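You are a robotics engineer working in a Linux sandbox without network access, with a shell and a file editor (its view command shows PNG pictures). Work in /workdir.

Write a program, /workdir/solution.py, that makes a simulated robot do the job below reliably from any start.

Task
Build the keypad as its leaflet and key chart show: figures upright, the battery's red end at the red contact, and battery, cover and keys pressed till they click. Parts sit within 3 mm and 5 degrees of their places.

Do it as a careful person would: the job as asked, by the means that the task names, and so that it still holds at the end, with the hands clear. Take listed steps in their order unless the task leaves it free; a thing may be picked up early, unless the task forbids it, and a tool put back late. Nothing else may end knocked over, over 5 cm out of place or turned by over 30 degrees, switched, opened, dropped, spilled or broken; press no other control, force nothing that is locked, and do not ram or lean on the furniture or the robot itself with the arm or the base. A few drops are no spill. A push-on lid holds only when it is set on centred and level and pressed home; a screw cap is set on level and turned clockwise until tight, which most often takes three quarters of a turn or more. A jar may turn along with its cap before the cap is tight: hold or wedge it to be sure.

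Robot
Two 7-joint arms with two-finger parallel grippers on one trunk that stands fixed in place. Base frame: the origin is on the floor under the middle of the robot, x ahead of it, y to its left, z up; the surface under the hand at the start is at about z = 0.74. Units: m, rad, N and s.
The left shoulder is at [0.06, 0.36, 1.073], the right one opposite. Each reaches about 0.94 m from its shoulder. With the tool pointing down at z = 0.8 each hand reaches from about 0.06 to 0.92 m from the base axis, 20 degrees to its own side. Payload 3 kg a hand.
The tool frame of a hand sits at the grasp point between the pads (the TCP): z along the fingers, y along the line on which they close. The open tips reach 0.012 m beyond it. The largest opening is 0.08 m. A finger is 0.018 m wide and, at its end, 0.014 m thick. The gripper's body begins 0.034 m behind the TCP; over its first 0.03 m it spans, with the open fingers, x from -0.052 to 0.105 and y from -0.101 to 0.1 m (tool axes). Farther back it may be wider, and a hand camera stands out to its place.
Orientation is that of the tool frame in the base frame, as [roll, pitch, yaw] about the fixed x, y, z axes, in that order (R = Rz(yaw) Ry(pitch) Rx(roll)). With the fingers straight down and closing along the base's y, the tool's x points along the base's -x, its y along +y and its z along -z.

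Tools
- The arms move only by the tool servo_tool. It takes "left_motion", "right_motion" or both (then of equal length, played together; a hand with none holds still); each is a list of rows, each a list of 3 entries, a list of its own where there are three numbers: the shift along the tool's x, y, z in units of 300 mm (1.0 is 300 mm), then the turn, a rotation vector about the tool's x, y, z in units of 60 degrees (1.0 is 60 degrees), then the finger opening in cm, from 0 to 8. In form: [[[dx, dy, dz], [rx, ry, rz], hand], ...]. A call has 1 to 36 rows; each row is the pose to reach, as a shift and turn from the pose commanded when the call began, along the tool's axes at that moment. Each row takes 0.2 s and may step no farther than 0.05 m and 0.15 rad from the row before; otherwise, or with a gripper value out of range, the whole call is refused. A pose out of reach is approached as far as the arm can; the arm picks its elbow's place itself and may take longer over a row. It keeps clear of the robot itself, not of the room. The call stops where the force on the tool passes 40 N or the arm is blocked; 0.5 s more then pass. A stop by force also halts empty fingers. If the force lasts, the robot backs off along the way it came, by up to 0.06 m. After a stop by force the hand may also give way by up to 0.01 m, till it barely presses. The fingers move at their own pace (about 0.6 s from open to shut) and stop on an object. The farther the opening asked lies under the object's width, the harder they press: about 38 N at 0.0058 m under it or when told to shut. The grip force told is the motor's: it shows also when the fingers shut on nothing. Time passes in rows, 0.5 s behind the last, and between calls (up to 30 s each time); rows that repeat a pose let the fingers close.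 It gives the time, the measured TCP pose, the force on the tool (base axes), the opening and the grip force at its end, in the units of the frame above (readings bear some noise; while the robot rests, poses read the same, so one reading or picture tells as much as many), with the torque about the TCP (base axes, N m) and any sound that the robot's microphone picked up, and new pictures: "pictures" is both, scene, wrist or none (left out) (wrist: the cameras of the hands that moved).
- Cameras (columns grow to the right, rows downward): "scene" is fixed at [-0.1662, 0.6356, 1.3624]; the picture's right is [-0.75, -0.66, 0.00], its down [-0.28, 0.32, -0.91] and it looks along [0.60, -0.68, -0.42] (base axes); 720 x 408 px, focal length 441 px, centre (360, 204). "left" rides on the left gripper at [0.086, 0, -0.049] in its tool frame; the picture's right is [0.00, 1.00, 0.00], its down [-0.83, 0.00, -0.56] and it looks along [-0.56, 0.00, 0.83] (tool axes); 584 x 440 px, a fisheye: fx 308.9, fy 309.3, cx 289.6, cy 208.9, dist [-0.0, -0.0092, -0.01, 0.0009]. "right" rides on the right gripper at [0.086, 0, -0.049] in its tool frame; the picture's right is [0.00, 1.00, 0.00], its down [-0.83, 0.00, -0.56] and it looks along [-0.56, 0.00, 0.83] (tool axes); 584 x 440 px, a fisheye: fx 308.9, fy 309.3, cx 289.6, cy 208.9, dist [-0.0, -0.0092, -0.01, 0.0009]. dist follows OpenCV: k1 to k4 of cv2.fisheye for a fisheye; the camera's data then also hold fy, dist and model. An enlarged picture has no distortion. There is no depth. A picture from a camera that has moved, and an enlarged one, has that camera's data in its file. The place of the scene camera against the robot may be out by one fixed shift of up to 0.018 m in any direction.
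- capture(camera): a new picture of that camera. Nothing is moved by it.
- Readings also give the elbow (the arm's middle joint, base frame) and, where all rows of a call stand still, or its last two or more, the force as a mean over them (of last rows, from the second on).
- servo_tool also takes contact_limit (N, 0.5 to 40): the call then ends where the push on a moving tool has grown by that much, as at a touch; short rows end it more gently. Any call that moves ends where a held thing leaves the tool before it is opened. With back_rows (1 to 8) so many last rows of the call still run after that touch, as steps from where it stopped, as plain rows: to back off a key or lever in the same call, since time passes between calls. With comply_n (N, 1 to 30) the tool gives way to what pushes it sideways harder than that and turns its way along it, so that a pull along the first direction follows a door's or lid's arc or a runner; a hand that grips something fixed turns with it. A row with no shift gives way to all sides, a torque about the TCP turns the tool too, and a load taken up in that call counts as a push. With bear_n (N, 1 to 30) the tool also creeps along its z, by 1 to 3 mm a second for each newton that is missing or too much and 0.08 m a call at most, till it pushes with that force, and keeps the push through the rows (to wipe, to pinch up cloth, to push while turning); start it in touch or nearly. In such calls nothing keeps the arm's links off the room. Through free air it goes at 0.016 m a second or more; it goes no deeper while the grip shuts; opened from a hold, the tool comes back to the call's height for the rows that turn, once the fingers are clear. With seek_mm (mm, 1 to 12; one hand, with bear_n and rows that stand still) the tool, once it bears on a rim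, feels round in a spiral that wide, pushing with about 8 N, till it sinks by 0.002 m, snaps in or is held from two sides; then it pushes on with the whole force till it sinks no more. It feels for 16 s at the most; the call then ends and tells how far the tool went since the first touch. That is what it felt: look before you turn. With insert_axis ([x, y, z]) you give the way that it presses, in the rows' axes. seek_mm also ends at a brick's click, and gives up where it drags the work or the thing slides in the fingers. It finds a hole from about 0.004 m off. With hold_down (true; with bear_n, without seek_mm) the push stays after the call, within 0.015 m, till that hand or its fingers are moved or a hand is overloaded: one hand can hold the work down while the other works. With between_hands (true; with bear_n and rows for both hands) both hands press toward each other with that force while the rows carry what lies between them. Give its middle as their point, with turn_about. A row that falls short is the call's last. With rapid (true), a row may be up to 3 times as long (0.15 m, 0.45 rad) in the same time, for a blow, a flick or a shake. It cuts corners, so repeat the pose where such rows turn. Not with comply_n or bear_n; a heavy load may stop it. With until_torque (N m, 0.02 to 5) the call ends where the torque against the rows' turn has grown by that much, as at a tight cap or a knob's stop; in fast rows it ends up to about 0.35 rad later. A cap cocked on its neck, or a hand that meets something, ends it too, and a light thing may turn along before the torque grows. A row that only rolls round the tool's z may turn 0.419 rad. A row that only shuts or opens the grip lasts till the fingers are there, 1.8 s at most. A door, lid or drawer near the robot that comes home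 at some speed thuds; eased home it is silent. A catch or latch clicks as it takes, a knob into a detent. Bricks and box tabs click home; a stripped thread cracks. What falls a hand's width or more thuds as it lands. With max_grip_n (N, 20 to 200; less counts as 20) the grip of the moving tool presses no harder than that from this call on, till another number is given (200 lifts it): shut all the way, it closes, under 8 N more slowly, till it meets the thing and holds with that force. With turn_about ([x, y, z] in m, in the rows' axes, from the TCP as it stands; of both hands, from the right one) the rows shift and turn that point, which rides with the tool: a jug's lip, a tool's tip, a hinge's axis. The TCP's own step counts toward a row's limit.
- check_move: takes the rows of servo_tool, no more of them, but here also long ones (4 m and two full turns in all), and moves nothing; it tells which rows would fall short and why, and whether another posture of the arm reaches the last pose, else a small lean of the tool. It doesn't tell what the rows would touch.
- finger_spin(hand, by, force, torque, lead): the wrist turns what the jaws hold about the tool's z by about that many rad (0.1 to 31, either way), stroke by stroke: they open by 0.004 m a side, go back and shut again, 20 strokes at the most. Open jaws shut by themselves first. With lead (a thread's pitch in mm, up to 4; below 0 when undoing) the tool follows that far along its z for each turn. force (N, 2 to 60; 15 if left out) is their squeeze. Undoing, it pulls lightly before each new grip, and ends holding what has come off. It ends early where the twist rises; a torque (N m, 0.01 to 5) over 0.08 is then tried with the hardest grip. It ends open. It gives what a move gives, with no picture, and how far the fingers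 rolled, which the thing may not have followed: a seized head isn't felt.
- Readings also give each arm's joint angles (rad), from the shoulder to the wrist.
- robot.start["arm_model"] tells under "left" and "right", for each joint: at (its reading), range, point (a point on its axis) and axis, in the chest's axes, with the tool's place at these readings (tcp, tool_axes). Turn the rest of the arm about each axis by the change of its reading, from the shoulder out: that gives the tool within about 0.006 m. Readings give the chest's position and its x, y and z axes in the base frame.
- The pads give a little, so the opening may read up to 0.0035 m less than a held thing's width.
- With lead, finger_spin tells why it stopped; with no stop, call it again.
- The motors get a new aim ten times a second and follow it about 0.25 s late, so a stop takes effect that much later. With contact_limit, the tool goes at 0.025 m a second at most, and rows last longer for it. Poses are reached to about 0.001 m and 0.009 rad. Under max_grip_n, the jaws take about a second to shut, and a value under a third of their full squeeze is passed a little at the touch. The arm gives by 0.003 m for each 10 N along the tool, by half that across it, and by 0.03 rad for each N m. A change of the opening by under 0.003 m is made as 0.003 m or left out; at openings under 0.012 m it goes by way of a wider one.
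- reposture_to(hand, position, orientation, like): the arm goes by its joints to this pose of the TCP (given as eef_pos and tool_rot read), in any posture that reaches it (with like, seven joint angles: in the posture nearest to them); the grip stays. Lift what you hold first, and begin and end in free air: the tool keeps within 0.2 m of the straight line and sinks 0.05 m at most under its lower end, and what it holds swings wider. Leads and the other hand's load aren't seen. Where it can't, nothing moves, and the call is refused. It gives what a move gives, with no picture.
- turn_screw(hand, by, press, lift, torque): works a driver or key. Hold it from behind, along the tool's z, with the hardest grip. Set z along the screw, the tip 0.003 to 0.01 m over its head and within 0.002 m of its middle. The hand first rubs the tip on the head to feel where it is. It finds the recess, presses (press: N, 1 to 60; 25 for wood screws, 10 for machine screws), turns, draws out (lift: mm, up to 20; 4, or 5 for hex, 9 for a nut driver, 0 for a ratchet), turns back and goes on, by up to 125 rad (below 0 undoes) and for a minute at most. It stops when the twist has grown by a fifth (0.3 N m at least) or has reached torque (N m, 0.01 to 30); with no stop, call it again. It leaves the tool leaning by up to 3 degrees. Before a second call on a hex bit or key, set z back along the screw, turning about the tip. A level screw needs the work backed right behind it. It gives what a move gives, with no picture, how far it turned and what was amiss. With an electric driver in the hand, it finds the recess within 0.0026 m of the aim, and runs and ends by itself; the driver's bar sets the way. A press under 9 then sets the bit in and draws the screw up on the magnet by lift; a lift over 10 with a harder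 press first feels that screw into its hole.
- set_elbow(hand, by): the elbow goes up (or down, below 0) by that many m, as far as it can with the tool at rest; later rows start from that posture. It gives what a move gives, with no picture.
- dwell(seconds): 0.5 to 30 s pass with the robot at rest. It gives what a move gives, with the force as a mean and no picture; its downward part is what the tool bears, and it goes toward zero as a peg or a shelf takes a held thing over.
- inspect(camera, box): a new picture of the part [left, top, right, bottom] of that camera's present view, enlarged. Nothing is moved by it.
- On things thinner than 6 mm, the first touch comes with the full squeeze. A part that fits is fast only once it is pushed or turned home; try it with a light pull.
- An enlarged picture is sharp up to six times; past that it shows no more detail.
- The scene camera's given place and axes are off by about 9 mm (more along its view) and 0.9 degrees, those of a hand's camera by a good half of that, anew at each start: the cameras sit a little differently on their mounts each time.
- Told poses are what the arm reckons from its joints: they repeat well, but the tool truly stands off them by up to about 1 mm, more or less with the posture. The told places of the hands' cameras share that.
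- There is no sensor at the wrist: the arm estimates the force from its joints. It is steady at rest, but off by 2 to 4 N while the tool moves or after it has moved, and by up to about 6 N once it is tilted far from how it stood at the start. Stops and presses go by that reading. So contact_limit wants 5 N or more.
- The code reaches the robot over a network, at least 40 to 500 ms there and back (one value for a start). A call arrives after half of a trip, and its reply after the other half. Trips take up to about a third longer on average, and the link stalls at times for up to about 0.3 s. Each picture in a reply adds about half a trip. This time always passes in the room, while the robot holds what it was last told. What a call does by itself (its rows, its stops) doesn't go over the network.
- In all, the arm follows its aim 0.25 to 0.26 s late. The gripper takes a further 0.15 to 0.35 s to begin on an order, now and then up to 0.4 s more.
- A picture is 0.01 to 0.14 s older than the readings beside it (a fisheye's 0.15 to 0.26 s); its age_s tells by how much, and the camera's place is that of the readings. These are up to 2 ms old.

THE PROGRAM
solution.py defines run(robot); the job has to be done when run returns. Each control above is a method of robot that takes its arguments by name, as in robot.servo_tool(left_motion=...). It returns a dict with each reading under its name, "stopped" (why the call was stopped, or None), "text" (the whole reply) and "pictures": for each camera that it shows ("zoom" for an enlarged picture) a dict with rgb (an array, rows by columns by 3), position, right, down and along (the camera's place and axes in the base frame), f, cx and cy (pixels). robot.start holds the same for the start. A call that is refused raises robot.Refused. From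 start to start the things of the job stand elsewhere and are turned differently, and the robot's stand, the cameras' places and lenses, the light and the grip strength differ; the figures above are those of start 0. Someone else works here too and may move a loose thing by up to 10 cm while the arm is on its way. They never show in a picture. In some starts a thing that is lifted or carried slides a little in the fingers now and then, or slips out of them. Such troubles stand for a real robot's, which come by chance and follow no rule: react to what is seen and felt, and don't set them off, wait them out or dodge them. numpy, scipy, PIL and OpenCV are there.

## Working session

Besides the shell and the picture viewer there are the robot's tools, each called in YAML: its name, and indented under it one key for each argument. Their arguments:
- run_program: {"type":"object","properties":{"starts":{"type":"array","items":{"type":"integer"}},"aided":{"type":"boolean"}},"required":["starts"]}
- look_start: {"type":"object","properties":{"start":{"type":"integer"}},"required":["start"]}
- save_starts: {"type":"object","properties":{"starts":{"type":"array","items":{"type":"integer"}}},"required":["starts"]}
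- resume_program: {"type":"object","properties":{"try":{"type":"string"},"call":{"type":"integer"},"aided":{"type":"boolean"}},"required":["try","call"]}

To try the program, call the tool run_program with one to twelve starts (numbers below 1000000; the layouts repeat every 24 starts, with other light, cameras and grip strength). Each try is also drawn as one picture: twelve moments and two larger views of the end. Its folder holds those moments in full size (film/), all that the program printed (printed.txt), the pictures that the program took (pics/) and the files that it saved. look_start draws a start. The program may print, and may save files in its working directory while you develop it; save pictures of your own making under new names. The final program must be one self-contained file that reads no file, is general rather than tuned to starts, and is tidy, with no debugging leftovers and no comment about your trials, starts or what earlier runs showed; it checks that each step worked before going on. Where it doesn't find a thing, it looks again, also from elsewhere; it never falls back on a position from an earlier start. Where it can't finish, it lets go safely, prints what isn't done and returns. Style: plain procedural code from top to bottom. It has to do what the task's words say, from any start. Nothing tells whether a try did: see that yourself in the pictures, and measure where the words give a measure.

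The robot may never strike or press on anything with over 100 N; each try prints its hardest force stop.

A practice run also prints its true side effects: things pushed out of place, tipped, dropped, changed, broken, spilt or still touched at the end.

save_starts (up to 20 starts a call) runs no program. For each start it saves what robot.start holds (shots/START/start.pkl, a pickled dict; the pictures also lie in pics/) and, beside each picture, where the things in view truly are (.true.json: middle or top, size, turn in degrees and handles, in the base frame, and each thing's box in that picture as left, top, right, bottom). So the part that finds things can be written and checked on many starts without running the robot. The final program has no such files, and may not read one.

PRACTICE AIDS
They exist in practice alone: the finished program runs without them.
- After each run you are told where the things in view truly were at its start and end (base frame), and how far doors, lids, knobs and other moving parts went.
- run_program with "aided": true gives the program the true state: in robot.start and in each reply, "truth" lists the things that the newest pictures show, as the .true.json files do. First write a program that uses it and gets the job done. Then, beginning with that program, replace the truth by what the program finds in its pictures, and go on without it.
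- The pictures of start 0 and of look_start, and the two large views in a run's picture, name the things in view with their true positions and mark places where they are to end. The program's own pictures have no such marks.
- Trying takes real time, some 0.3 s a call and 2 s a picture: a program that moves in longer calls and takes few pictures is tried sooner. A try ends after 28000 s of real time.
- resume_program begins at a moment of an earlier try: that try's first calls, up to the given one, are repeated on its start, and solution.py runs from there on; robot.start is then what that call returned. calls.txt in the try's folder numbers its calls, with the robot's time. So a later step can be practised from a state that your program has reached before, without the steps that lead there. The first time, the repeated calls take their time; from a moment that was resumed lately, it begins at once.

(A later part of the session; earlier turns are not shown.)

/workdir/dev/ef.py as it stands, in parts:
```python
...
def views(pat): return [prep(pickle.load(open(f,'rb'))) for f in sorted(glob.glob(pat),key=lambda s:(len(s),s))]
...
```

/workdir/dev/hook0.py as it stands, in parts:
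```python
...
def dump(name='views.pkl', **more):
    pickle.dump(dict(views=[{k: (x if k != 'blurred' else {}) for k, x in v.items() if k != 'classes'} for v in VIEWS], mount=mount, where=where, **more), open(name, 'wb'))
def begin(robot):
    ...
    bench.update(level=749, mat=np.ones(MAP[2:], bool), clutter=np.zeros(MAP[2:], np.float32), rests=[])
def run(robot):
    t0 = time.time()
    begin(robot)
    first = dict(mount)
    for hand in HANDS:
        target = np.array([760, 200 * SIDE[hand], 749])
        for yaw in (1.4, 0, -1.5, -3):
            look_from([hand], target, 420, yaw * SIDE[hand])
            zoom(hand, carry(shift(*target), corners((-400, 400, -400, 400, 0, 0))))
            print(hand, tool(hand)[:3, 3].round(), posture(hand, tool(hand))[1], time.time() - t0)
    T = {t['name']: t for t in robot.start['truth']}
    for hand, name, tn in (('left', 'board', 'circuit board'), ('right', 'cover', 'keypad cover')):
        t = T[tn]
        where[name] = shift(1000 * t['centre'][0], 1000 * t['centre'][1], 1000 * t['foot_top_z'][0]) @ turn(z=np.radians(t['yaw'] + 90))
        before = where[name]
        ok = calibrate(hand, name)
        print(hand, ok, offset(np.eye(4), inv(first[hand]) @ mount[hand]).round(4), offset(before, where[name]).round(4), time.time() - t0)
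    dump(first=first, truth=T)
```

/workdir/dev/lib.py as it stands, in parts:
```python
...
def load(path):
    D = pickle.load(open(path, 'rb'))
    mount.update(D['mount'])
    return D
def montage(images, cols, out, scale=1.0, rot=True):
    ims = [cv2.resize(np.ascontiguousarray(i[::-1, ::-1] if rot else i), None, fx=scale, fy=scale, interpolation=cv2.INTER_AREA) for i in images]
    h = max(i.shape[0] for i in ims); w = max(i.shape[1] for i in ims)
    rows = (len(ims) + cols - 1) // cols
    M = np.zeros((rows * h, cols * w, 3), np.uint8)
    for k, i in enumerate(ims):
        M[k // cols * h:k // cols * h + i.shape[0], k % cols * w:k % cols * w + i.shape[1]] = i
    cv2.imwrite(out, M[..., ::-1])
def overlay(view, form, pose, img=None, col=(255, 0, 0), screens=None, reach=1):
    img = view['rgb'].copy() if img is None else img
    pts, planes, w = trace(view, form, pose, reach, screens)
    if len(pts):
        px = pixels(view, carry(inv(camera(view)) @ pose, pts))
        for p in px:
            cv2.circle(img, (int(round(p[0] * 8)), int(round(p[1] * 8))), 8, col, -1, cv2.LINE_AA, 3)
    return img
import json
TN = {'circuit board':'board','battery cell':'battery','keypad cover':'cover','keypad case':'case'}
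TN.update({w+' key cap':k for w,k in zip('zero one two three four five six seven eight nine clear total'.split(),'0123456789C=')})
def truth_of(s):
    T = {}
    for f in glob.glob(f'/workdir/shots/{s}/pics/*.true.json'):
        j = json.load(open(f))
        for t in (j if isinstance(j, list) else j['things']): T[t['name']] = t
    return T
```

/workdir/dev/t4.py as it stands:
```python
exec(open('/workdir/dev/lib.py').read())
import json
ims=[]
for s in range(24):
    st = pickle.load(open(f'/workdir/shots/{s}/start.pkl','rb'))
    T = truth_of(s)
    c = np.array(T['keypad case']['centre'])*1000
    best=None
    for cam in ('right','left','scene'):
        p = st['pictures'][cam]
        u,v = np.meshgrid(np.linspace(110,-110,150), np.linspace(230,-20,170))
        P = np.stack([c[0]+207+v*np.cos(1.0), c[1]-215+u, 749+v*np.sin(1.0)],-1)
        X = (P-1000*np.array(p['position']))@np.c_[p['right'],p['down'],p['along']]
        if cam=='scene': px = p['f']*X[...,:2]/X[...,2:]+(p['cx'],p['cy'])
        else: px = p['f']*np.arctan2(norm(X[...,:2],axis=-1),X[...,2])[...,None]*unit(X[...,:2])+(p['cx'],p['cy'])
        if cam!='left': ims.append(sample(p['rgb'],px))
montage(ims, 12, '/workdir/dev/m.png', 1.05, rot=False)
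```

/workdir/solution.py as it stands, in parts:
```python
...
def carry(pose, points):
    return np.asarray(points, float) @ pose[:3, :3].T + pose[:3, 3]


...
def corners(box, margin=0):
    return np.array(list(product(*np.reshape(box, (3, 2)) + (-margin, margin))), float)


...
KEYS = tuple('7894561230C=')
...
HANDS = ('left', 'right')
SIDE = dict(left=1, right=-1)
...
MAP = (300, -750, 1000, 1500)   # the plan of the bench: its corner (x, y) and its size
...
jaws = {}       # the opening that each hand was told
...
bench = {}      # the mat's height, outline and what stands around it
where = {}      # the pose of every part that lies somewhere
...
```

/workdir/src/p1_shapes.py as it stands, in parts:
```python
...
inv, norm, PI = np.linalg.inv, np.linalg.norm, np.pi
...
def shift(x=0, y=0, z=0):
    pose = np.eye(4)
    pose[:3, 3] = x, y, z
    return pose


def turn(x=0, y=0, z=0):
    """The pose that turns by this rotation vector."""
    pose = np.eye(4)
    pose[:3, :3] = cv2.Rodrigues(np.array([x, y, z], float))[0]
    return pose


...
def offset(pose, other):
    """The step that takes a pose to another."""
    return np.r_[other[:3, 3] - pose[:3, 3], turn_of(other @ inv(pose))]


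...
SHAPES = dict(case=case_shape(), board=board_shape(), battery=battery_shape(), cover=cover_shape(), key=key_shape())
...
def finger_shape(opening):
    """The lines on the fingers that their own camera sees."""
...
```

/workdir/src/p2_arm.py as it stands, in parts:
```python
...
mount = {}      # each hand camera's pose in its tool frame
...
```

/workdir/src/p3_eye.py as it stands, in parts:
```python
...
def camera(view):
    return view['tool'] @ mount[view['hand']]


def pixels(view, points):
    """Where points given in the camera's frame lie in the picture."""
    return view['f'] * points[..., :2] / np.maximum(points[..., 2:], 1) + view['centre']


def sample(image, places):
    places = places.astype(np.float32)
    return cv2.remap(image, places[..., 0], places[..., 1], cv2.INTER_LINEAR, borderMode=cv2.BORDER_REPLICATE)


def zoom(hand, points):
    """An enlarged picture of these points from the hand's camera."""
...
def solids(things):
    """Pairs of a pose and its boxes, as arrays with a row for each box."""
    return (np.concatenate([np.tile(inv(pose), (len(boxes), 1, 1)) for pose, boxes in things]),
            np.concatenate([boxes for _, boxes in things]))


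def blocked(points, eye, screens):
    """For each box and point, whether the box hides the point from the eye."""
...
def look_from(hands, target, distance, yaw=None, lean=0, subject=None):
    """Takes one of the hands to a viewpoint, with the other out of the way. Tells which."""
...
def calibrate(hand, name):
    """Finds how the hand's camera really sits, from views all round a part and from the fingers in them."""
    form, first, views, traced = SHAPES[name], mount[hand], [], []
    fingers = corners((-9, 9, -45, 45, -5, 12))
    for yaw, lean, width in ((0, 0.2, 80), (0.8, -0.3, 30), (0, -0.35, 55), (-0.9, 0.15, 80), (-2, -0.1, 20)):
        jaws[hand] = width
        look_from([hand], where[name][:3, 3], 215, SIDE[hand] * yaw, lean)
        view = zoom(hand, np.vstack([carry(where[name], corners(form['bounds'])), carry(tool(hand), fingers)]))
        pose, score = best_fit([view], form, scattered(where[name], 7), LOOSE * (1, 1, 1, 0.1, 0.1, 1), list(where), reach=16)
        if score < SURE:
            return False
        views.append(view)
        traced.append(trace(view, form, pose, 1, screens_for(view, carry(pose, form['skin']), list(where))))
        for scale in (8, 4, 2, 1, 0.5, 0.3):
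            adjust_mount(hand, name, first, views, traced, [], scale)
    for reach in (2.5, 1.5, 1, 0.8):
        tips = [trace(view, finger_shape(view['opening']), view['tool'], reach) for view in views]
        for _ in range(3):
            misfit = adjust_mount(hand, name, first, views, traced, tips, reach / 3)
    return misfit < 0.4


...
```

View /workdir/dev/m.png

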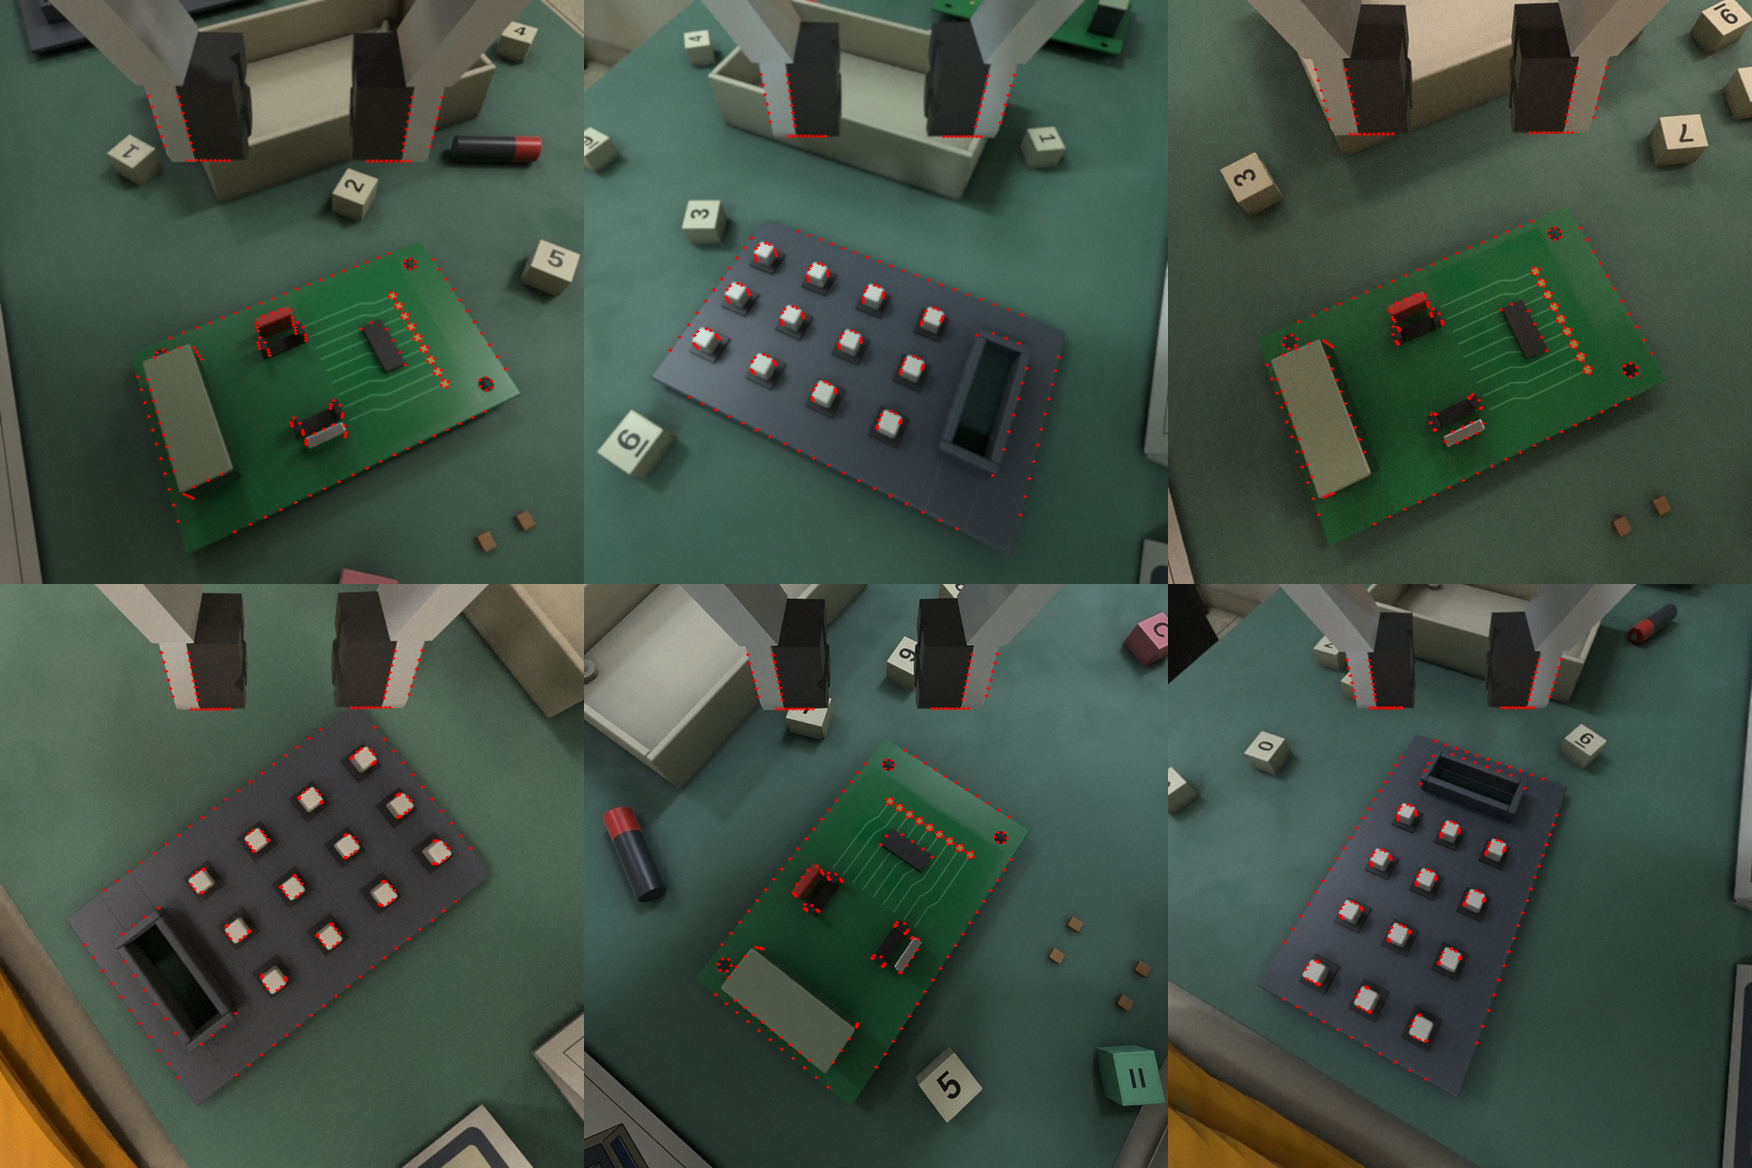

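```bash
cd /workdir; cat > dev/t5.py <<'EOF'
exec(open('/workdir/dev/lib.py').read())
for s in range(24):
    T = truth_of(s)
    print(s, len(T), 'missing', [v for k, v in TN.items() if k not in T], [k for k in T if k not in TN] if s<2 else '')
print(truth_of(0)['one key cap'])
EOF
python3 dev/t5.py
```

```text
0 16 missing ['case'] ['peg']
1 16 missing ['case'] ['peg']
2 16 missing ['case'] 
3 16 missing ['case'] 
4 16 missing ['case'] 
5 16 missing ['case'] 
6 16 missing ['case'] 
7 16 missing ['case'] 
8 16 missing ['case'] 
9 16 missing ['case'] 
10 16 missing ['case'] 
11 16 missing ['case'] 
12 16 missing ['case'] 
13 16 missing ['case'] 
14 16 missing ['case'] 
15 16 missing ['case'] 
16 16 missing ['case'] 
17 16 missing ['case'] 
18 16 missing ['case'] 
19 16 missing ['case'] 
20 16 missing ['case'] 
21 16 missing ['case'] 
22 16 missing ['case'] 
23 16 missing ['case'] 
{'name': 'one key cap', 'centre': [0.861, 0.062, 0.756], 'size': [0.02, 0.018, 0.015], 'yaw': -58.0, 'tilt': 0, 'foot_top_z': [0.749, 0.764], 'box': [145, 250, 162, 263]}
```

```bash
cd /workdir; ls shots/0/pics; python3 - <<'EOF'
import json,glob
for f in glob.glob('/workdir/shots/0/pics/*.true.json'):
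    j=json.load(open(f)); print(f, type(j), [t['name'] for t in (j if isinstance(j,list) else j['things'])])
    if isinstance(j,dict): print(j.keys())
EOF
python3 - <<'EOF'
import pickle
D=pickle.load(open('/workdir/runs/015_start0/views.pkl','rb')); print(list(D['truth']))
EOF
```

```text
000_left.json
000_left.png
000_left.true.json
000_right.json
000_right.png
000_right.true.json
000_scene.json
000_scene.png
000_scene.true.json
/workdir/shots/0/pics/000_scene.true.json <class 'dict'> ['circuit board', 'battery cell', 'keypad cover', 'seven key cap', 'eight key cap', 'nine key cap', 'four key cap', 'five key cap', 'six key cap', 'one key cap', 'two key cap', 'three key cap', 'zero key cap', 'clear key cap', 'total key cap', 'peg']
dict_keys(['time_s', 'things'])
/workdir/shots/0/pics/000_right.true.json <class 'dict'> ['circuit board', 'battery cell', 'keypad cover', 'seven key cap', 'eight key cap', 'nine key cap', 'four key cap', 'five key cap', 'six key cap', 'one key cap', 'two key cap', 'three key cap', 'zero key cap', 'clear key cap', 'total key cap', 'peg']
dict_keys(['time_s', 'things'])
/workdir/shots/0/pics/000_left.true.json <class 'dict'> ['circuit board', 'battery cell', 'keypad cover', 'seven key cap', 'eight key cap', 'nine key cap', 'four key cap', 'five key cap', 'six key cap', 'one key cap', 'two key cap', 'three key cap', 'zero key cap', 'clear key cap', 'total key cap', 'peg']
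dict_keys(['time_s', 'things'])
['circuit board', 'battery cell', 'keypad cover', 'seven key cap', 'eight key cap', 'nine key cap', 'four key cap', 'five key cap', 'six key cap', 'one key cap', 'two key cap', 'three key cap', 'zero key cap', 'clear key cap', 'total key cap', 'peg']
```

```bash
cd /workdir; cat >> dev/lib.py <<'EOF'
def truth_pose(t):
    n = TN[t['name']]; c = 1000 * np.array(t['centre'])
    if n in ('board', 'cover', 'case'): c[2] = 1000 * t['foot_top_z'][0]
    return shift(*c) @ turn(z=np.radians(t['yaw'] + 90))
def truth_where(s):
    W = {TN[n]: truth_pose(t) for n, t in truth_of(s).items() if n in TN}
    W['case'] = shift(W['board'][0, 3] - 76, W['board'][1, 3] - 170, 749)
    return W
EOF
sed -i "s/    c = np.array(T\['keypad case'\].*/    c = truth_where(s)['case'][:3,3]/" dev/t4.py; python3 dev/t4.py && echo ok
```

```text
ok
```

View /workdir/dev/m.png

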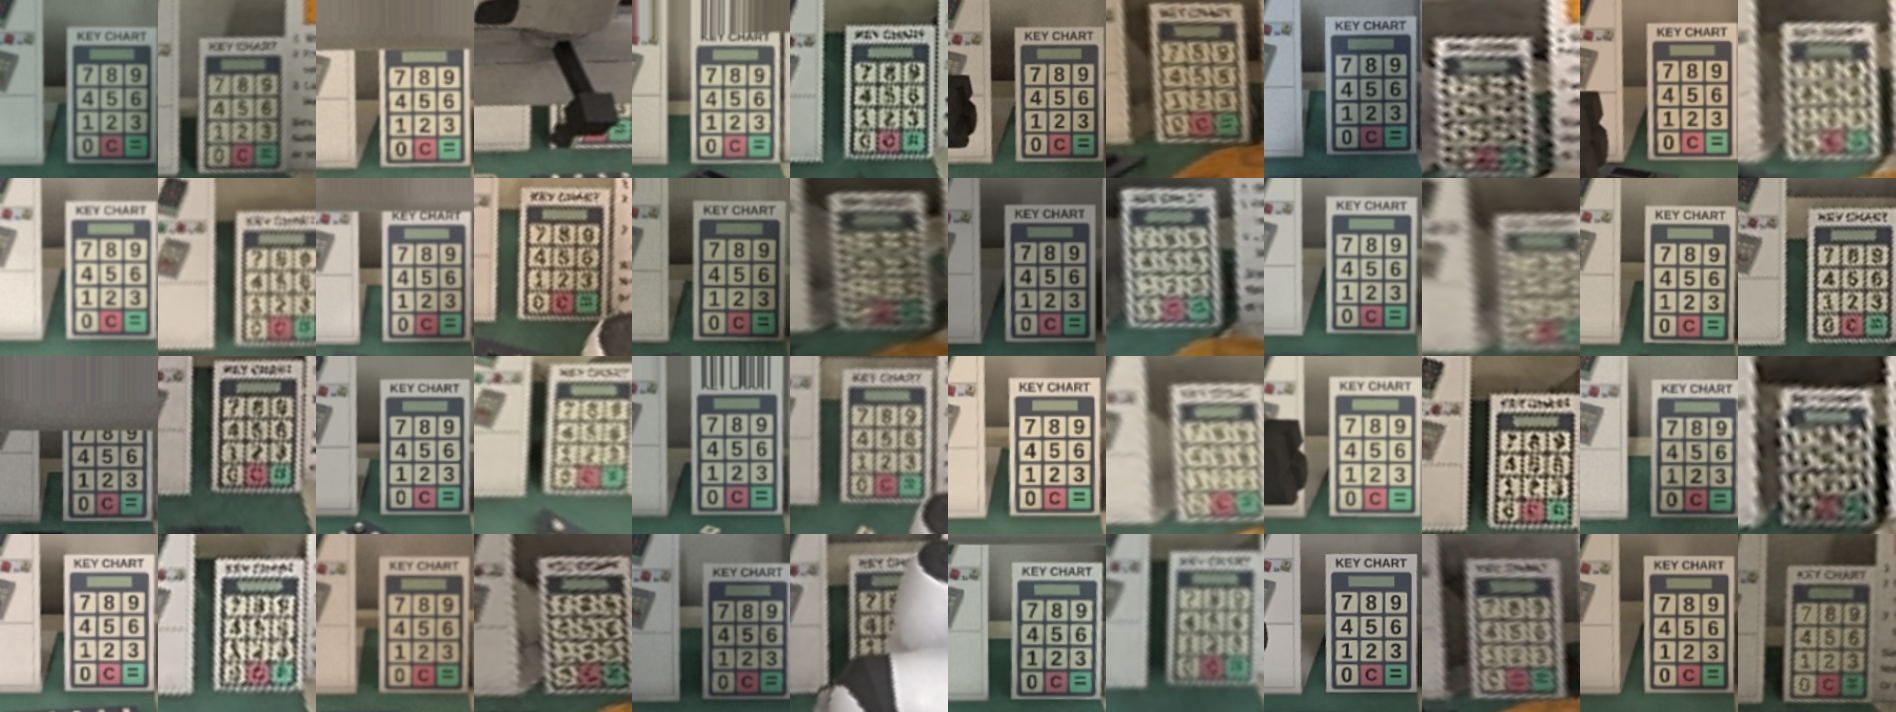

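```bash
cd /workdir; sed -i 's/return misfit < 0.4/return misfit < 0.5/' src/p3_eye.py
python3 - <<'EOF'
s=open('dev/hook0.py').read()
head=s[:s.index('def run(robot)')]
open('dev/hookbase.py','w').write(head+'''
TN = {'circuit board':'board','battery cell':'battery','keypad cover':'cover','keypad case':'case'}
TN.update({w+' key cap':k for w,k in zip('zero one two three four five six seven eight nine clear total'.split(),'0123456789C=')})
def truth_pose(t):
    n = TN[t['name']]; c = 1000 * np.array(t['centre'])
    if n in ('board', 'cover', 'case'): c[2] = 1000 * t['foot_top_z'][0]
    return shift(*c) @ turn(z=np.radians(t['yaw'] + 90))
''')
open('dev/hook1.py','w').write('''
def run(robot):
    t0 = time.time()
    begin(robot)
    first = dict(mount)
    T = {TN[t['name']]: t for t in robot.start['truth'] if t['name'] in TN}
    W = {n: truth_pose(t) for n, t in T.items()}
    W['case'] = shift(W['board'][0, 3] - 76, W['board'][1, 3] - 170, 749)
    for hand in HANDS:
        target = np.array([730, 200 * SIDE[hand], 749])
        for yaw in (1.4, 0, -1.5, -3):
            look_from([hand], target, 420, yaw * SIDE[hand])
            zoom(hand, carry(shift(*target), corners((-400, 400, -400, 400, 0, 0))))
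    where.update(W)
    cx = int(W['case'][0, 3] + 207 - MAP[0]); cy = int(W['case'][1, 3] - MAP[1])
    bench['clutter'][cx:] = 749 + 45 + 1.5 * np.minimum(np.arange(MAP[2] - cx), 170)[:, None]
    bench['clutter'][:, cy + 335:] = np.maximum(bench['clutter'][:, cy + 335:], 860)
    for hand, name in (('left', 'board'), ('right', 'cover')):
        print(hand, calibrate(hand, name))
    for hand in HANDS: jaws[hand] = 80
    for n in sorted(('battery',) + KEYS, key=lambda n: W[n][1, 3]):
        odd = T[n]['tilt'] > 5 or abs(W[n][2, 3] - 756) > 1.5
        for yaw in ((0, 1.5, 3, -1.5) if odd or n == 'battery' else (None,)):
            try:
                hand = look_from(HANDS, W[n][:3, 3], 170, yaw, subject=(carry(shift(*W[n][:3, 3]), corners((-9, 9, -9, 9, 0, 8))), [n]))
            except Trouble as e:
                print(n, e); continue
            zoom(hand, carry(shift(*W[n][:3, 3]), corners((-35, 35, -35, 35, 0, 0) if n == 'battery' else (-22, 22, -22, 22, 0, 0))))['name'] = n
    print(time.time() - t0)
    dump(first=first, truth=T)
''')
EOF
cat src/p*.py dev/hookbase.py dev/hook1.py > solution.py
```

```text
(no output)
```

run_program:
  starts: [1,4,15,20,21,9]
  aided: true

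```text
start 1: the program ran to its end; ended at 195 s after 88 calls; force stops 0; side effects: none; picture: runs/016_start1/film.png
truly, at the start (base frame, m): circuit board middle [0.866, 0.325, 0.77], turned -90.0 degrees; battery cell middle [0.767, 0.449, 0.756], turned -76.0 degrees; keypad cover middle [0.868, -0.058, 0.76], turned -179.0 degrees; seven key cap middle [0.723, 0.271, 0.756], turned -19.0 degrees; eight key cap middle [0.622, 0.151, 0.756], turned 57.0 degrees; nine key cap middle [0.665, 0.221, 0.756], turned 6.0 degrees; four key cap middle [0.631, -0.107, 0.756], turned -102.0 degrees; five key cap middle [0.673, 0.263, 0.756], turned 75.0 degrees; six key cap middle [0.787, 0.066, 0.756], turned -58.0 degrees; one key cap middle [0.663, 0.156, 0.756], turned -104.0 degrees; two key cap middle [0.623, 0.284, 0.756], turned -117.0 degrees; three key cap middle [0.921, 0.207, 0.756], turned -83.0 degrees; zero key cap middle [0.681, 0.069, 0.756], turned 177.0 degrees; clear key cap middle [0.616, 0.373, 0.756], turned 74.0 degrees; total key cap middle [0.635, 0.497, 0.75], turned -47.0 degrees; peg middle [0.67, -0.22, 0.746], turned 5.0 degrees
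truly, at the end (base frame, m): circuit board middle [0.866, 0.325, 0.77], turned -90.0 degrees; battery cell middle [0.767, 0.449, 0.756], turned -76.0 degrees; keypad cover middle [0.868, -0.058, 0.76], turned -179.0 degrees; seven key cap middle [0.723, 0.271, 0.756], turned -19.0 degrees; eight key cap middle [0.622, 0.151, 0.756], turned 57.0 degrees; nine key cap middle [0.665, 0.221, 0.756], turned 6.0 degrees; four key cap middle [0.631, -0.107, 0.756], turned -102.0 degrees; five key cap middle [0.673, 0.263, 0.756], turned 75.0 degrees; six key cap middle [0.787, 0.066, 0.756], turned -58.0 degrees; one key cap middle [0.663, 0.156, 0.756], turned -104.0 degrees; two key cap middle [0.623, 0.284, 0.756], turned -117.0 degrees; three key cap middle [0.921, 0.207, 0.756], turned -83.0 degrees; zero key cap middle [0.681, 0.069, 0.756], turned 177.0 degrees; clear key cap middle [0.616, 0.373, 0.756], turned 74.0 degrees; total key cap middle [0.635, 0.497, 0.75], turned -47.0 degrees; peg middle [0.67, 0.52, 0.746], turned -6.0 degrees
left True
right True
184.85516238212585

start 4: the program ran to its end; ended at 158 s after 76 calls; force stops 0; side effects: none; picture: runs/016_start4/film.png
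truly, at the start (base frame, m): circuit board middle [0.816, 0.175, 0.77], turned -90.0 degrees; battery cell middle [0.583, 0.343, 0.752], turned 60.0 degrees; keypad cover middle [0.815, -0.165, 0.76], turned -90.0 degrees; seven key cap middle [0.568, 0.167, 0.756], turned -55.0 degrees; eight key cap middle [0.653, -0.126, 0.756], turned -2.0 degrees; nine key cap middle [0.572, -0.177, 0.756], turned 91.0 degrees; four key cap middle [0.583, -0.12, 0.756], turned -64.0 degrees; five key cap middle [0.871, 0.085, 0.756], turned 60.0 degrees; six key cap middle [0.747, -0.268, 0.756], turned 133.0 degrees; one key cap middle [0.765, 0.105, 0.756], turned -6.0 degrees; two key cap middle [0.576, -0.083, 0.756], turned -170.0 degrees; three key cap middle [0.873, -0.066, 0.756], turned -109.0 degrees; zero key cap middle [0.658, -0.091, 0.756], turned 80.0 degrees; clear key cap middle [0.729, 0.284, 0.756], turned 147.0 degrees; total key cap middle [0.606, -0.006, 0.756], turned -67.0 degrees; peg middle [0.62, 0.37, 0.746], turned -6.0 degrees
truly, at the end (base frame, m): circuit board middle [0.816, 0.175, 0.77], turned -90.0 degrees; battery cell middle [0.583, 0.343, 0.752], turned 60.0 degrees; keypad cover middle [0.815, -0.165, 0.76], turned -90.0 degrees; seven key cap middle [0.568, 0.167, 0.756], turned -55.0 degrees; eight key cap middle [0.653, -0.126, 0.756], turned -2.0 degrees; nine key cap middle [0.572, -0.177, 0.756], turned 91.0 degrees; four key cap middle [0.583, -0.12, 0.756], turned -64.0 degrees; five key cap middle [0.871, 0.085, 0.756], turned 60.0 degrees; six key cap middle [0.747, -0.268, 0.756], turned 133.0 degrees; one key cap middle [0.765, 0.105, 0.756], turned -6.0 degrees; two key cap middle [0.576, -0.083, 0.756], turned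 -170.0 degrees; three key cap middle [0.873, -0.066, 0.756], turned -109.0 degrees; zero key cap middle [0.658, -0.091, 0.756], turned 80.0 degrees; clear key cap middle [0.729, 0.284, 0.756], turned 147.0 degrees; total key cap middle [0.606, -0.006, 0.756], turned -67.0 degrees; peg middle [0.62, 0.37, 0.746], turned -6.0 degrees
left True
right True
154.81339740753174

start 15: the program ran to its end; ended at 182 s after 85 calls; force stops 0; side effects: none; picture: runs/016_start15/film.png
truly, at the start (base frame, m): circuit board middle [0.816, 0.325, 0.77], turned -90.0 degrees; battery cell middle [0.697, 0.267, 0.756], turned -4.0 degrees; keypad cover middle [0.815, -0.015, 0.76], turned -90.0 degrees; seven key cap middle [0.589, 0.293, 0.756], turned -31.0 degrees; eight key cap middle [0.788, 0.063, 0.756], turned -132.0 degrees; nine key cap middle [0.715, 0.229, 0.756], turned 6.0 degrees; four key cap middle [0.58, 0.032, 0.756], turned -31.0 degrees; five key cap middle [0.58, 0.482, 0.753], turned 38.0 degrees; six key cap middle [0.657, -0.026, 0.756], turned -20.0 degrees; one key cap middle [0.698, 0.049, 0.756], turned 125.0 degrees; two key cap middle [0.875, 0.443, 0.756], turned 9.0 degrees; three key cap middle [0.607, -0.042, 0.756], turned -36.0 degrees; zero key cap middle [0.876, 0.143, 0.756], turned -162.0 degrees; clear key cap middle [0.744, 0.432, 0.756], turned 19.0 degrees; total key cap middle [0.585, 0.195, 0.756], turned 121.0 degrees; peg middle [0.62, 0.52, 0.746], turned -6.0 degrees
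truly, at the end (base frame, m): circuit board middle [0.816, 0.325, 0.77], turned -90.0 degrees; battery cell middle [0.697, 0.267, 0.756], turned -4.0 degrees; keypad cover middle [0.815, -0.015, 0.76], turned -90.0 degrees; seven key cap middle [0.589, 0.293, 0.756], turned -31.0 degrees; eight key cap middle [0.788, 0.063, 0.756], turned -132.0 degrees; nine key cap middle [0.715, 0.229, 0.756], turned 6.0 degrees; four key cap middle [0.58, 0.032, 0.756], turned -31.0 degrees; five key cap middle [0.58, 0.482, 0.753], turned 38.0 degrees; six key cap middle [0.657, -0.026, 0.756], turned -20.0 degrees; one key cap middle [0.698, 0.049, 0.756], turned 125.0 degrees; two key cap middle [0.875, 0.443, 0.756], turned 9.0 degrees; three key cap middle [0.607, -0.042, 0.756], turned -36.0 degrees; zero key cap middle [0.876, 0.143, 0.756], turned -162.0 degrees; clear key cap middle [0.744, 0.432, 0.756], turned 19.0 degrees; total key cap middle [0.585, 0.195, 0.756], turned 121.0 degrees; peg middle [0.62, 0.52, 0.746], turned -6.0 degrees
left True
right True
0 no place to look from
180.76559972763062

start 20: the program ran to its end; ended at 219 s after 89 calls; force stops 0; side effects: none; picture: runs/016_start20/film.png
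truly, at the start (base frame, m): circuit board middle [0.816, 0.025, 0.77], turned -90.0 degrees; battery cell middle [0.865, -0.086, 0.756], turned -115.0 degrees; keypad cover middle [0.793, -0.361, 0.76], turned 0.0 degrees; seven key cap middle [0.752, -0.062, 0.756], turned 110.0 degrees; eight key cap middle [0.635, -0.039, 0.756], turned 68.0 degrees; nine key cap middle [0.693, -0.037, 0.756], turned -175.0 degrees; four key cap middle [0.682, -0.249, 0.756], turned -94.0 degrees; five key cap middle [0.86, 0.098, 0.756], turned 165.0 degrees; six key cap middle [0.845, -0.239, 0.756], turned -22.0 degrees; one key cap middle [0.59, 0.199, 0.749], turned -163.0 degrees; two key cap middle [0.644, -0.227, 0.756], turned 2.0 degrees; three key cap middle [0.623, -0.38, 0.756], turned 74.0 degrees; zero key cap middle [0.66, -0.33, 0.756], turned -87.0 degrees; clear key cap middle [0.596, 0.069, 0.756], turned 63.0 degrees; total key cap middle [0.811, 0.16, 0.756], turned -141.0 degrees; peg middle [0.62, 0.22, 0.746], turned -6.0 degrees
truly, at the end (base frame, m): circuit board middle [0.816, 0.025, 0.77], turned -90.0 degrees; battery cell middle [0.865, -0.086, 0.756], turned -115.0 degrees; keypad cover middle [0.793, -0.361, 0.76], turned 0.0 degrees; seven key cap middle [0.752, -0.062, 0.756], turned 110.0 degrees; eight key cap middle [0.635, -0.039, 0.756], turned 68.0 degrees; nine key cap middle [0.693, -0.037, 0.756], turned -175.0 degrees; four key cap middle [0.682, -0.249, 0.756], turned -94.0 degrees; five key cap middle [0.86, 0.098, 0.756], turned 165.0 degrees; six key cap middle [0.845, -0.239, 0.756], turned -22.0 degrees; one key cap middle [0.59, 0.199, 0.749], turned -163.0 degrees; two key cap middle [0.644, -0.227, 0.756], turned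 2.0 degrees; three key cap middle [0.623, -0.38, 0.756], turned 74.0 degrees; zero key cap middle [0.66, -0.33, 0.756], turned -87.0 degrees; clear key cap middle [0.596, 0.069, 0.756], turned 63.0 degrees; total key cap middle [0.811, 0.16, 0.756], turned -141.0 degrees; peg middle [0.62, 0.22, 0.746], turned -6.0 degrees
left True
right True
202.40088534355164

start 21: the program ran to its end; ended at 187 s after 77 calls; force stops 0; side effects: none; picture: runs/016_start21/film.png
truly, at the start (base frame, m): circuit board middle [0.816, 0.175, 0.77], turned -90.0 degrees; battery cell middle [0.816, 0.289, 0.756], turned -41.0 degrees; keypad cover middle [0.815, -0.165, 0.76], turned -90.0 degrees; seven key cap middle [0.877, 0.252, 0.756], turned -153.0 degrees; eight key cap middle [0.62, -0.109, 0.756], turned -39.0 degrees; nine key cap middle [0.615, -0.297, 0.756], turned 85.0 degrees; four key cap middle [0.765, -0.25, 0.756], turned -70.0 degrees; five key cap middle [0.616, 0.042, 0.756], turned -120.0 degrees; six key cap middle [0.655, -0.223, 0.756], turned 175.0 degrees; one key cap middle [0.632, 0.319, 0.756], turned 177.0 degrees; two key cap middle [0.73, -0.077, 0.756], turned -40.0 degrees; three key cap middle [0.615, -0.181, 0.756], turned 41.0 degrees; zero key cap middle [0.576, 0.051, 0.756], turned 139.0 degrees; clear key cap middle [0.611, 0.117, 0.756], turned 130.0 degrees; total key cap middle [0.889, 0.104, 0.756], turned -162.0 degrees; peg middle [0.62, 0.37, 0.746], turned -6.0 degrees
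truly, at the end (base frame, m): circuit board middle [0.816, 0.175, 0.77], turned -90.0 degrees; battery cell middle [0.816, 0.289, 0.756], turned -41.0 degrees; keypad cover middle [0.815, -0.165, 0.76], turned -90.0 degrees; seven key cap middle [0.877, 0.252, 0.756], turned -153.0 degrees; eight key cap middle [0.62, -0.109, 0.756], turned -39.0 degrees; nine key cap middle [0.615, -0.297, 0.756], turned 85.0 degrees; four key cap middle [0.765, -0.25, 0.756], turned -70.0 degrees; five key cap middle [0.616, 0.042, 0.756], turned -120.0 degrees; six key cap middle [0.655, -0.223, 0.756], turned 175.0 degrees; one key cap middle [0.632, 0.319, 0.756], turned 177.0 degrees; two key cap middle [0.73, -0.077, 0.756], turned -40.0 degrees; three key cap middle [0.615, -0.181, 0.756], turned 41.0 degrees; zero key cap middle [0.576, 0.051, 0.756], turned 139.0 degrees; clear key cap middle [0.611, 0.117, 0.756], turned 130.0 degrees; total key cap middle [0.889, 0.104, 0.756], turned -162.0 degrees; peg middle [0.62, 0.37, 0.746], turned -6.0 degrees
left True
right True
171.445294380188

start 9: the program ran to its end; ended at 138 s after 68 calls; force stops 0; side effects: none; picture: runs/016_start9/film.png
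truly, at the start (base frame, m): circuit board middle [0.816, 0.325, 0.77], turned -90.0 degrees; battery cell middle [0.621, 0.262, 0.756], turned -154.0 degrees; keypad cover middle [0.792, -0.034, 0.76], turned 7.0 degrees; seven key cap middle [0.919, 0.261, 0.756], turned -178.0 degrees; eight key cap middle [0.681, 0.295, 0.756], turned -111.0 degrees; nine key cap middle [0.667, 0.067, 0.756], turned -6.0 degrees; four key cap middle [0.573, 0.02, 0.756], turned 43.0 degrees; five key cap middle [0.664, 0.412, 0.756], turned -96.0 degrees; six key cap middle [0.625, -0.044, 0.756], turned -34.0 degrees; one key cap middle [0.749, 0.409, 0.756], turned 157.0 degrees; two key cap middle [0.567, 0.353, 0.756], turned -111.0 degrees; three key cap middle [0.599, -0.151, 0.756], turned 12.0 degrees; zero key cap middle [0.572, -0.088, 0.756], turned -82.0 degrees; clear key cap middle [0.867, 0.451, 0.756], turned 48.0 degrees; total key cap middle [0.802, 0.232, 0.756], turned 151.0 degrees; peg middle [0.62, 0.52, 0.746], turned -6.0 degrees
truly, at the end (base frame, m): circuit board middle [0.816, 0.325, 0.77], turned -90.0 degrees; battery cell middle [0.621, 0.262, 0.756], turned -154.0 degrees; keypad cover middle [0.792, -0.034, 0.76], turned 7.0 degrees; seven key cap middle [0.919, 0.261, 0.756], turned -178.0 degrees; eight key cap middle [0.681, 0.295, 0.756], turned -111.0 degrees; nine key cap middle [0.667, 0.067, 0.756], turned -6.0 degrees; four key cap middle [0.573, 0.02, 0.756], turned 43.0 degrees; five key cap middle [0.664, 0.412, 0.756], turned -96.0 degrees; six key cap middle [0.625, -0.044, 0.756], turned -34.0 degrees; one key cap middle [0.749, 0.409, 0.756], turned 157.0 degrees; two key cap middle [0.567, 0.353, 0.756], turned -111.0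 degrees; three key cap middle [0.599, -0.151, 0.756], turned 12.0 degrees; zero key cap middle [0.572, -0.088, 0.756], turned -82.0 degrees; clear key cap middle [0.867, 0.451, 0.756], turned 48.0 degrees; total key cap middle [0.802, 0.232, 0.756], turned 151.0 degrees; orange t-shirt middle [0.777, 0.594, 0.777], its own corners (two of the hem, then the upper outer ends) [[0.785, 0.528, 0.745], [0.781, 0.576, 0.745], [0.877, 0.628, 0.745], [0.706, 0.54, 0.745]], the middle of its top edge [0.79, 0.67, 0.746], 19% lying open
left False
right True
138.9468731880188
```

```bash
cd /workdir; cat > dev/t3.py <<'EOF'
exec(open('/workdir/dev/lib.py').read())
np.set_printoptions(precision=2, suppress=True, linewidth=200)
_bf = best_fit
sc = []
def best_fit(*a, **k):
    r = _bf(*a, **k); sc.append(r[1]); return r
ims=[]
for s in (1, 4, 15, 20, 21, 9):
    D = load(f'/workdir/runs/016_start{s}/views.pkl')
    mount.update(D['first']); where.clear(); where.update(truth_where(s))
    for hand, name in (('left', 'board'), ('right', 'cover')):
        vs = [v for v in D['views'][8:] if v['hand'] == hand and 'name' not in v]; q = list(vs)
        before = where[name]
        look_from = lambda *a, **k: None
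        zoom = lambda *a: q.pop(0)
        tool = lambda h: np.eye(4)
        sc.clear()
        try: ok = calibrate(hand, name)
        except IndexError: ok = 'short'
        o = offset(np.eye(4), inv(D['first'][hand]) @ mount[hand]); o[3:] *= 180/PI
        print(s, hand, ok, o, offset(before, where[name])[:3], np.array(sc))
        if ok is not True:
            for v in vs:
                im = overlay(v, SHAPES[name], where[name]); ims.append(overlay(v, finger_shape(v['opening']), v['tool'], im))
if ims: montage(ims, 3, '/workdir/dev/m.png', 1)
EOF
python3 dev/t3.py
```

```text
1 left True [ 0.91  2.18 -2.38  0.12  0.04  0.38] [ 0.26 -1.44  0.12] [0.76 0.79 0.8  0.8  0.77]
1 right True [ 2.26  5.44  0.65  0.1  -0.01  0.5 ] [-0.4  -0.42 -0.8 ] [0.68 0.75 0.8  0.83 0.84]
4 left True [-5.32 -4.26  6.75  0.53  0.17 -0.2 ] [-0.32  0.22 -0.28] [0.81 0.8  0.84 0.8  0.71]
4 right True [-1.61 -3.84  6.15  0.47  0.03  0.63] [ 0.28 -0.04  0.71] [0.73 0.76 0.78 0.89 0.71]
15 left True [-3.61  2.07 -8.61 -0.13 -0.08 -0.16] [-1.   -0.71 -0.91] [0.73 0.82 0.78 0.8  0.72]
15 right True [ 0.41 -4.66  7.83 -0.35 -0.45  0.24] [-0.16 -0.68  0.78] [0.75 0.83 0.89 0.85 0.83]
20 left True [-0.67  1.5  -6.93  0.29  0.14  0.13] [ 0.08 -0.19 -0.18] [0.79 0.86 0.73 0.8  0.72]
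20 right True [ 4.69  0.48 -2.92 -0.25  0.52 -0.02] [-0.24  0.23  0.16] [0.68 0.84 0.78 0.87 0.82]
21 left True [ 2.33  2.79 -2.35  0.27 -0.2   0.06] [ 0.02 -0.6  -0.86] [0.72 0.81 0.77 0.8  0.74]
21 right True [-5.85  4.91 -0.38  0.04  0.37 -0.32] [-0.08 -0.2   0.37] [0.74 0.8  0.83 0.85 0.75]
9 left False [-0.  0. -0. -0. -0.  0.] [0. 0. 0.] [0.35]
9 right True [-3.66 -4.12  2.19 -0.56 -0.53  0.25] [-0.11  0.19  0.39] [0.68 0.83 0.72 0.83 0.82]
```

View /workdir/dev/m.png

```text
read_image /workdir/dev/m.png failed: ret.returncode=1, ret.stderr=b'convert: the picture is 1752x11096 pixels; each side may be at most 4096\n'
```

```bash
cd /workdir; sed -i 's/if ok is not True:/if ok != True:/' dev/t3.py; sed -i 's/for s in (1, 4, 15, 20, 21, 9)/for s in (9,)/' dev/t3.py; python3 dev/t3.py
```

```text
9 left False [-0.  0. -0. -0. -0.  0.] [0. 0. 0.] [0.35]
9 right True [-3.66 -4.12  2.19 -0.56 -0.53  0.25] [-0.11  0.19  0.39] [0.68 0.83 0.72 0.83 0.82]
```

View /workdir/dev/m.png

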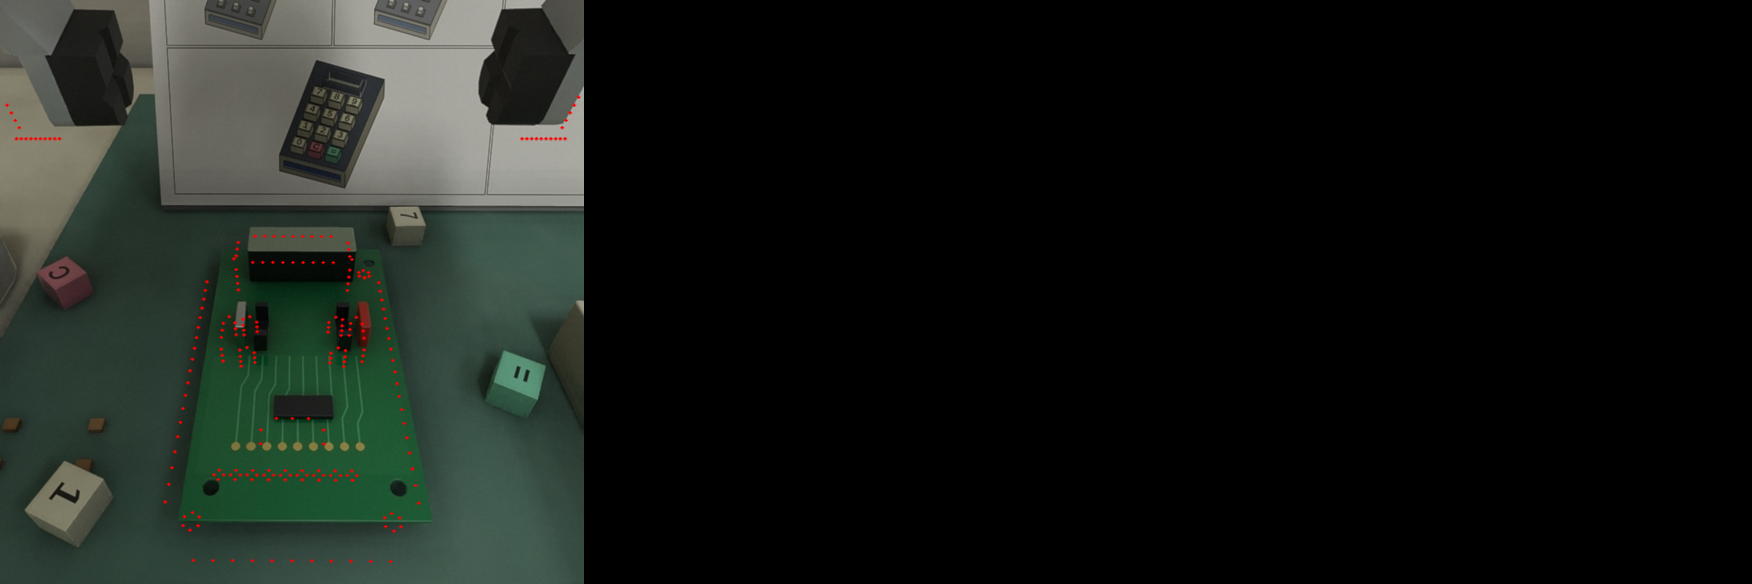

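```bash
cd /workdir; cat > dev/t6.py <<'EOF'
exec(open('/workdir/dev/lib.py').read())
np.set_printoptions(precision=2, suppress=True, linewidth=200)
def feats(view):
    l = np.log(cv2.GaussianBlur(view['rgb'].astype(np.float32), (0, 0), 1.0) + 2)
    return np.dstack([l[..., 1], l[..., 0] - l[..., 1], l[..., 2] - l[..., 1]])
for s in (1, 4, 15, 20, 21, 9):
    D = load(f'/workdir/runs/016_start{s}/views.pkl'); W = truth_where(s); c = W['case']
    for hand in HANDS:
        if s == 9 and hand == 'left': continue
        vs = [v for v in D['views'][:8] if v['hand'] == hand]
        def at(v, P):
            X = carry(inv(camera(v)), P); px = pixels(v, X)
            ok = (px.min(axis=1) > 3) & (px.max(axis=1) < 580) & ~blocked(np.asarray(P, float), camera(v)[:3, 3], solids(v['hands'])).any(axis=0)
            return sample(feats(v), px[None])[0][ok]
        g = np.array(list(product(np.arange(-190, 190, 10), np.arange(-300, 300, 10), [0])))
        mats = [np.median(at(v, carry(c, g)), axis=0) for v in vs]
        m = np.median(mats, axis=0)
        out = f'{s} {hand} mat {m} G by view {np.array(mats)[:,0]-m[0]}'
        print(out)
        def rel(P):
            r = np.vstack([at(v, P) for v in vs]) - m
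            return np.median(r, axis=0) if len(r) else None
        ring = np.array(list(product((-5, 0, 5), (-7.5, 7.5), [7.4])))
        print('   key', rel(np.vstack([carry(W[k], ring) for k in '0123456789'])), 'C', rel(carry(W['C'], ring)), '=', rel(carry(W['='], ring)), 'red', rel(carry(W['battery'], [(0, -16, 3)])), 'bat', rel(carry(W['battery'], [(0, 10, 3)])),
              'leaf', rel(carry(c, [(215, y, 14) for y in range(-150, 200, 20)])), 'table', rel(carry(c, [(-170, y, -9) for y in (-400, -360, 360, 400)])))
EOF
python3 dev/t6.py
```

```text
1 left mat [ 4.48 -0.19 -0.19] G by view [ 0.01 -0.01  0.08 -0.02]
   key [0.66 0.27 0.01] C [-0.01  0.68  0.17] = [ 0.31 -0.09 -0.08] red [-0.63  1.35 -0.01] bat [-0.69  0.24  0.15] leaf [0.42 0.28 0.07] table [0.56 0.3  0.  ]
1 right mat [ 4.6  -0.22 -0.19] G by view [ 0.11  0.05 -0.05 -0.05]
   key [0.53 0.27 0.01] C [-0.22  0.68  0.14] = [ 0.06 -0.11 -0.1 ] red [-0.57  0.97  0.  ] bat [-0.61  0.38  0.11] leaf [0.52 0.28 0.09] table [0.67 0.29 0.02]
4 left mat [ 4.65 -0.26 -0.1 ] G by view [-0.04 -0.01  0.01  0.01]
   key [ 0.57  0.27 -0.  ] C [-0.02  0.68  0.17] = [ 0.56 -0.1  -0.05] red [-0.82  1.37 -0.04] bat [-0.9   0.26  0.17] leaf [0.45 0.29 0.07] table [ 0.35  0.31 -0.  ]
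4 right mat [ 4.58 -0.36 -0.04] G by view [ 0.02 -0.02 -0.03  0.05]
   key [ 0.63  0.29 -0.01] C [-0.09  0.69  0.15] = [ 0.55 -0.12 -0.07] red [-0.55  0.94  0.1 ] bat [-1.17  0.24  0.1 ] leaf [0.49 0.29 0.08] table [0.5  0.31 0.01]
15 left mat [ 4.57 -0.24 -0.17] G by view [-0.07 -0.01  0.01  0.11]
   key [0.6  0.28 0.01] C [-0.08  0.71  0.16] = [ 0.64 -0.1  -0.03] red [-0.55  1.3  -0.  ] bat [-0.57  0.24  0.18] leaf [0.47 0.28 0.09] table [0.52 0.31 0.01]
15 right mat [ 4.59 -0.22 -0.19] G by view [ 0.07  0.01 -0.05 -0.01]
   key [0.57 0.28 0.01] C [-0.04  0.62  0.13] = [ 0.38 -0.13 -0.04] red [-0.35  1.09  0.04] bat [-0.36  0.22  0.15] leaf [0.5  0.29 0.09] table [0.7  0.3  0.02]
20 left mat [ 4.6  -0.31 -0.08] G by view [ 0.   -0.   -0.03  0.06]
   key [ 0.56  0.29 -0.01] C [0.18 0.68 0.17] = [ 0.4  -0.14 -0.08] red [-0.37  1.04  0.07] bat [-0.41  0.23  0.16] leaf [0.44 0.29 0.07] table [0.56 0.31 0.01]
20 right mat [ 4.5  -0.3  -0.09] G by view [-0.02 -0.    0.07  0.  ]
   key [ 0.64  0.29 -0.01] C [0.14 0.69 0.18] = [ 0.42 -0.14 -0.07] red [-0.66  1.39 -0.03] bat [-0.63  0.22  0.17] leaf [0.39 0.29 0.07] table [0.57 0.31 0.  ]
21 left mat [ 4.69 -0.29 -0.13] G by view [-0.03 -0.    0.02  0.  ]
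   key [ 0.49  0.29 -0.  ] C [0.16 0.6  0.17] = [ 0.42 -0.15 -0.07] red [-0.57  1.28  0.02] bat [-0.58  0.23  0.17] leaf [0.51 0.29 0.08] table [0.45 0.31 0.  ]
21 right mat [ 4.66 -0.32 -0.14] G by view [ 0.04  0.01 -0.12 -0.01]
   key [0.6  0.29 0.  ] C [0.   0.72 0.17] = [ 0.39 -0.15 -0.07] red [-0.43  1.11  0.06] bat [-0.43  0.24  0.16] leaf [0.48 0.29 0.08] table [0.57 0.31 0.02]
9 right mat [ 4.3  -0.29 -0.13] G by view [ 0.1  -0.02  0.02 -0.02]
   key [0.63 0.29 0.  ] C [-0.06  0.61  0.15] = [ 0.32  0.27 -0.04] red [-0.62  1.28 -0.02] bat [-0.7   0.18  0.16] leaf [0.55 0.3  0.09] table [0.66 0.31 0.02]
```

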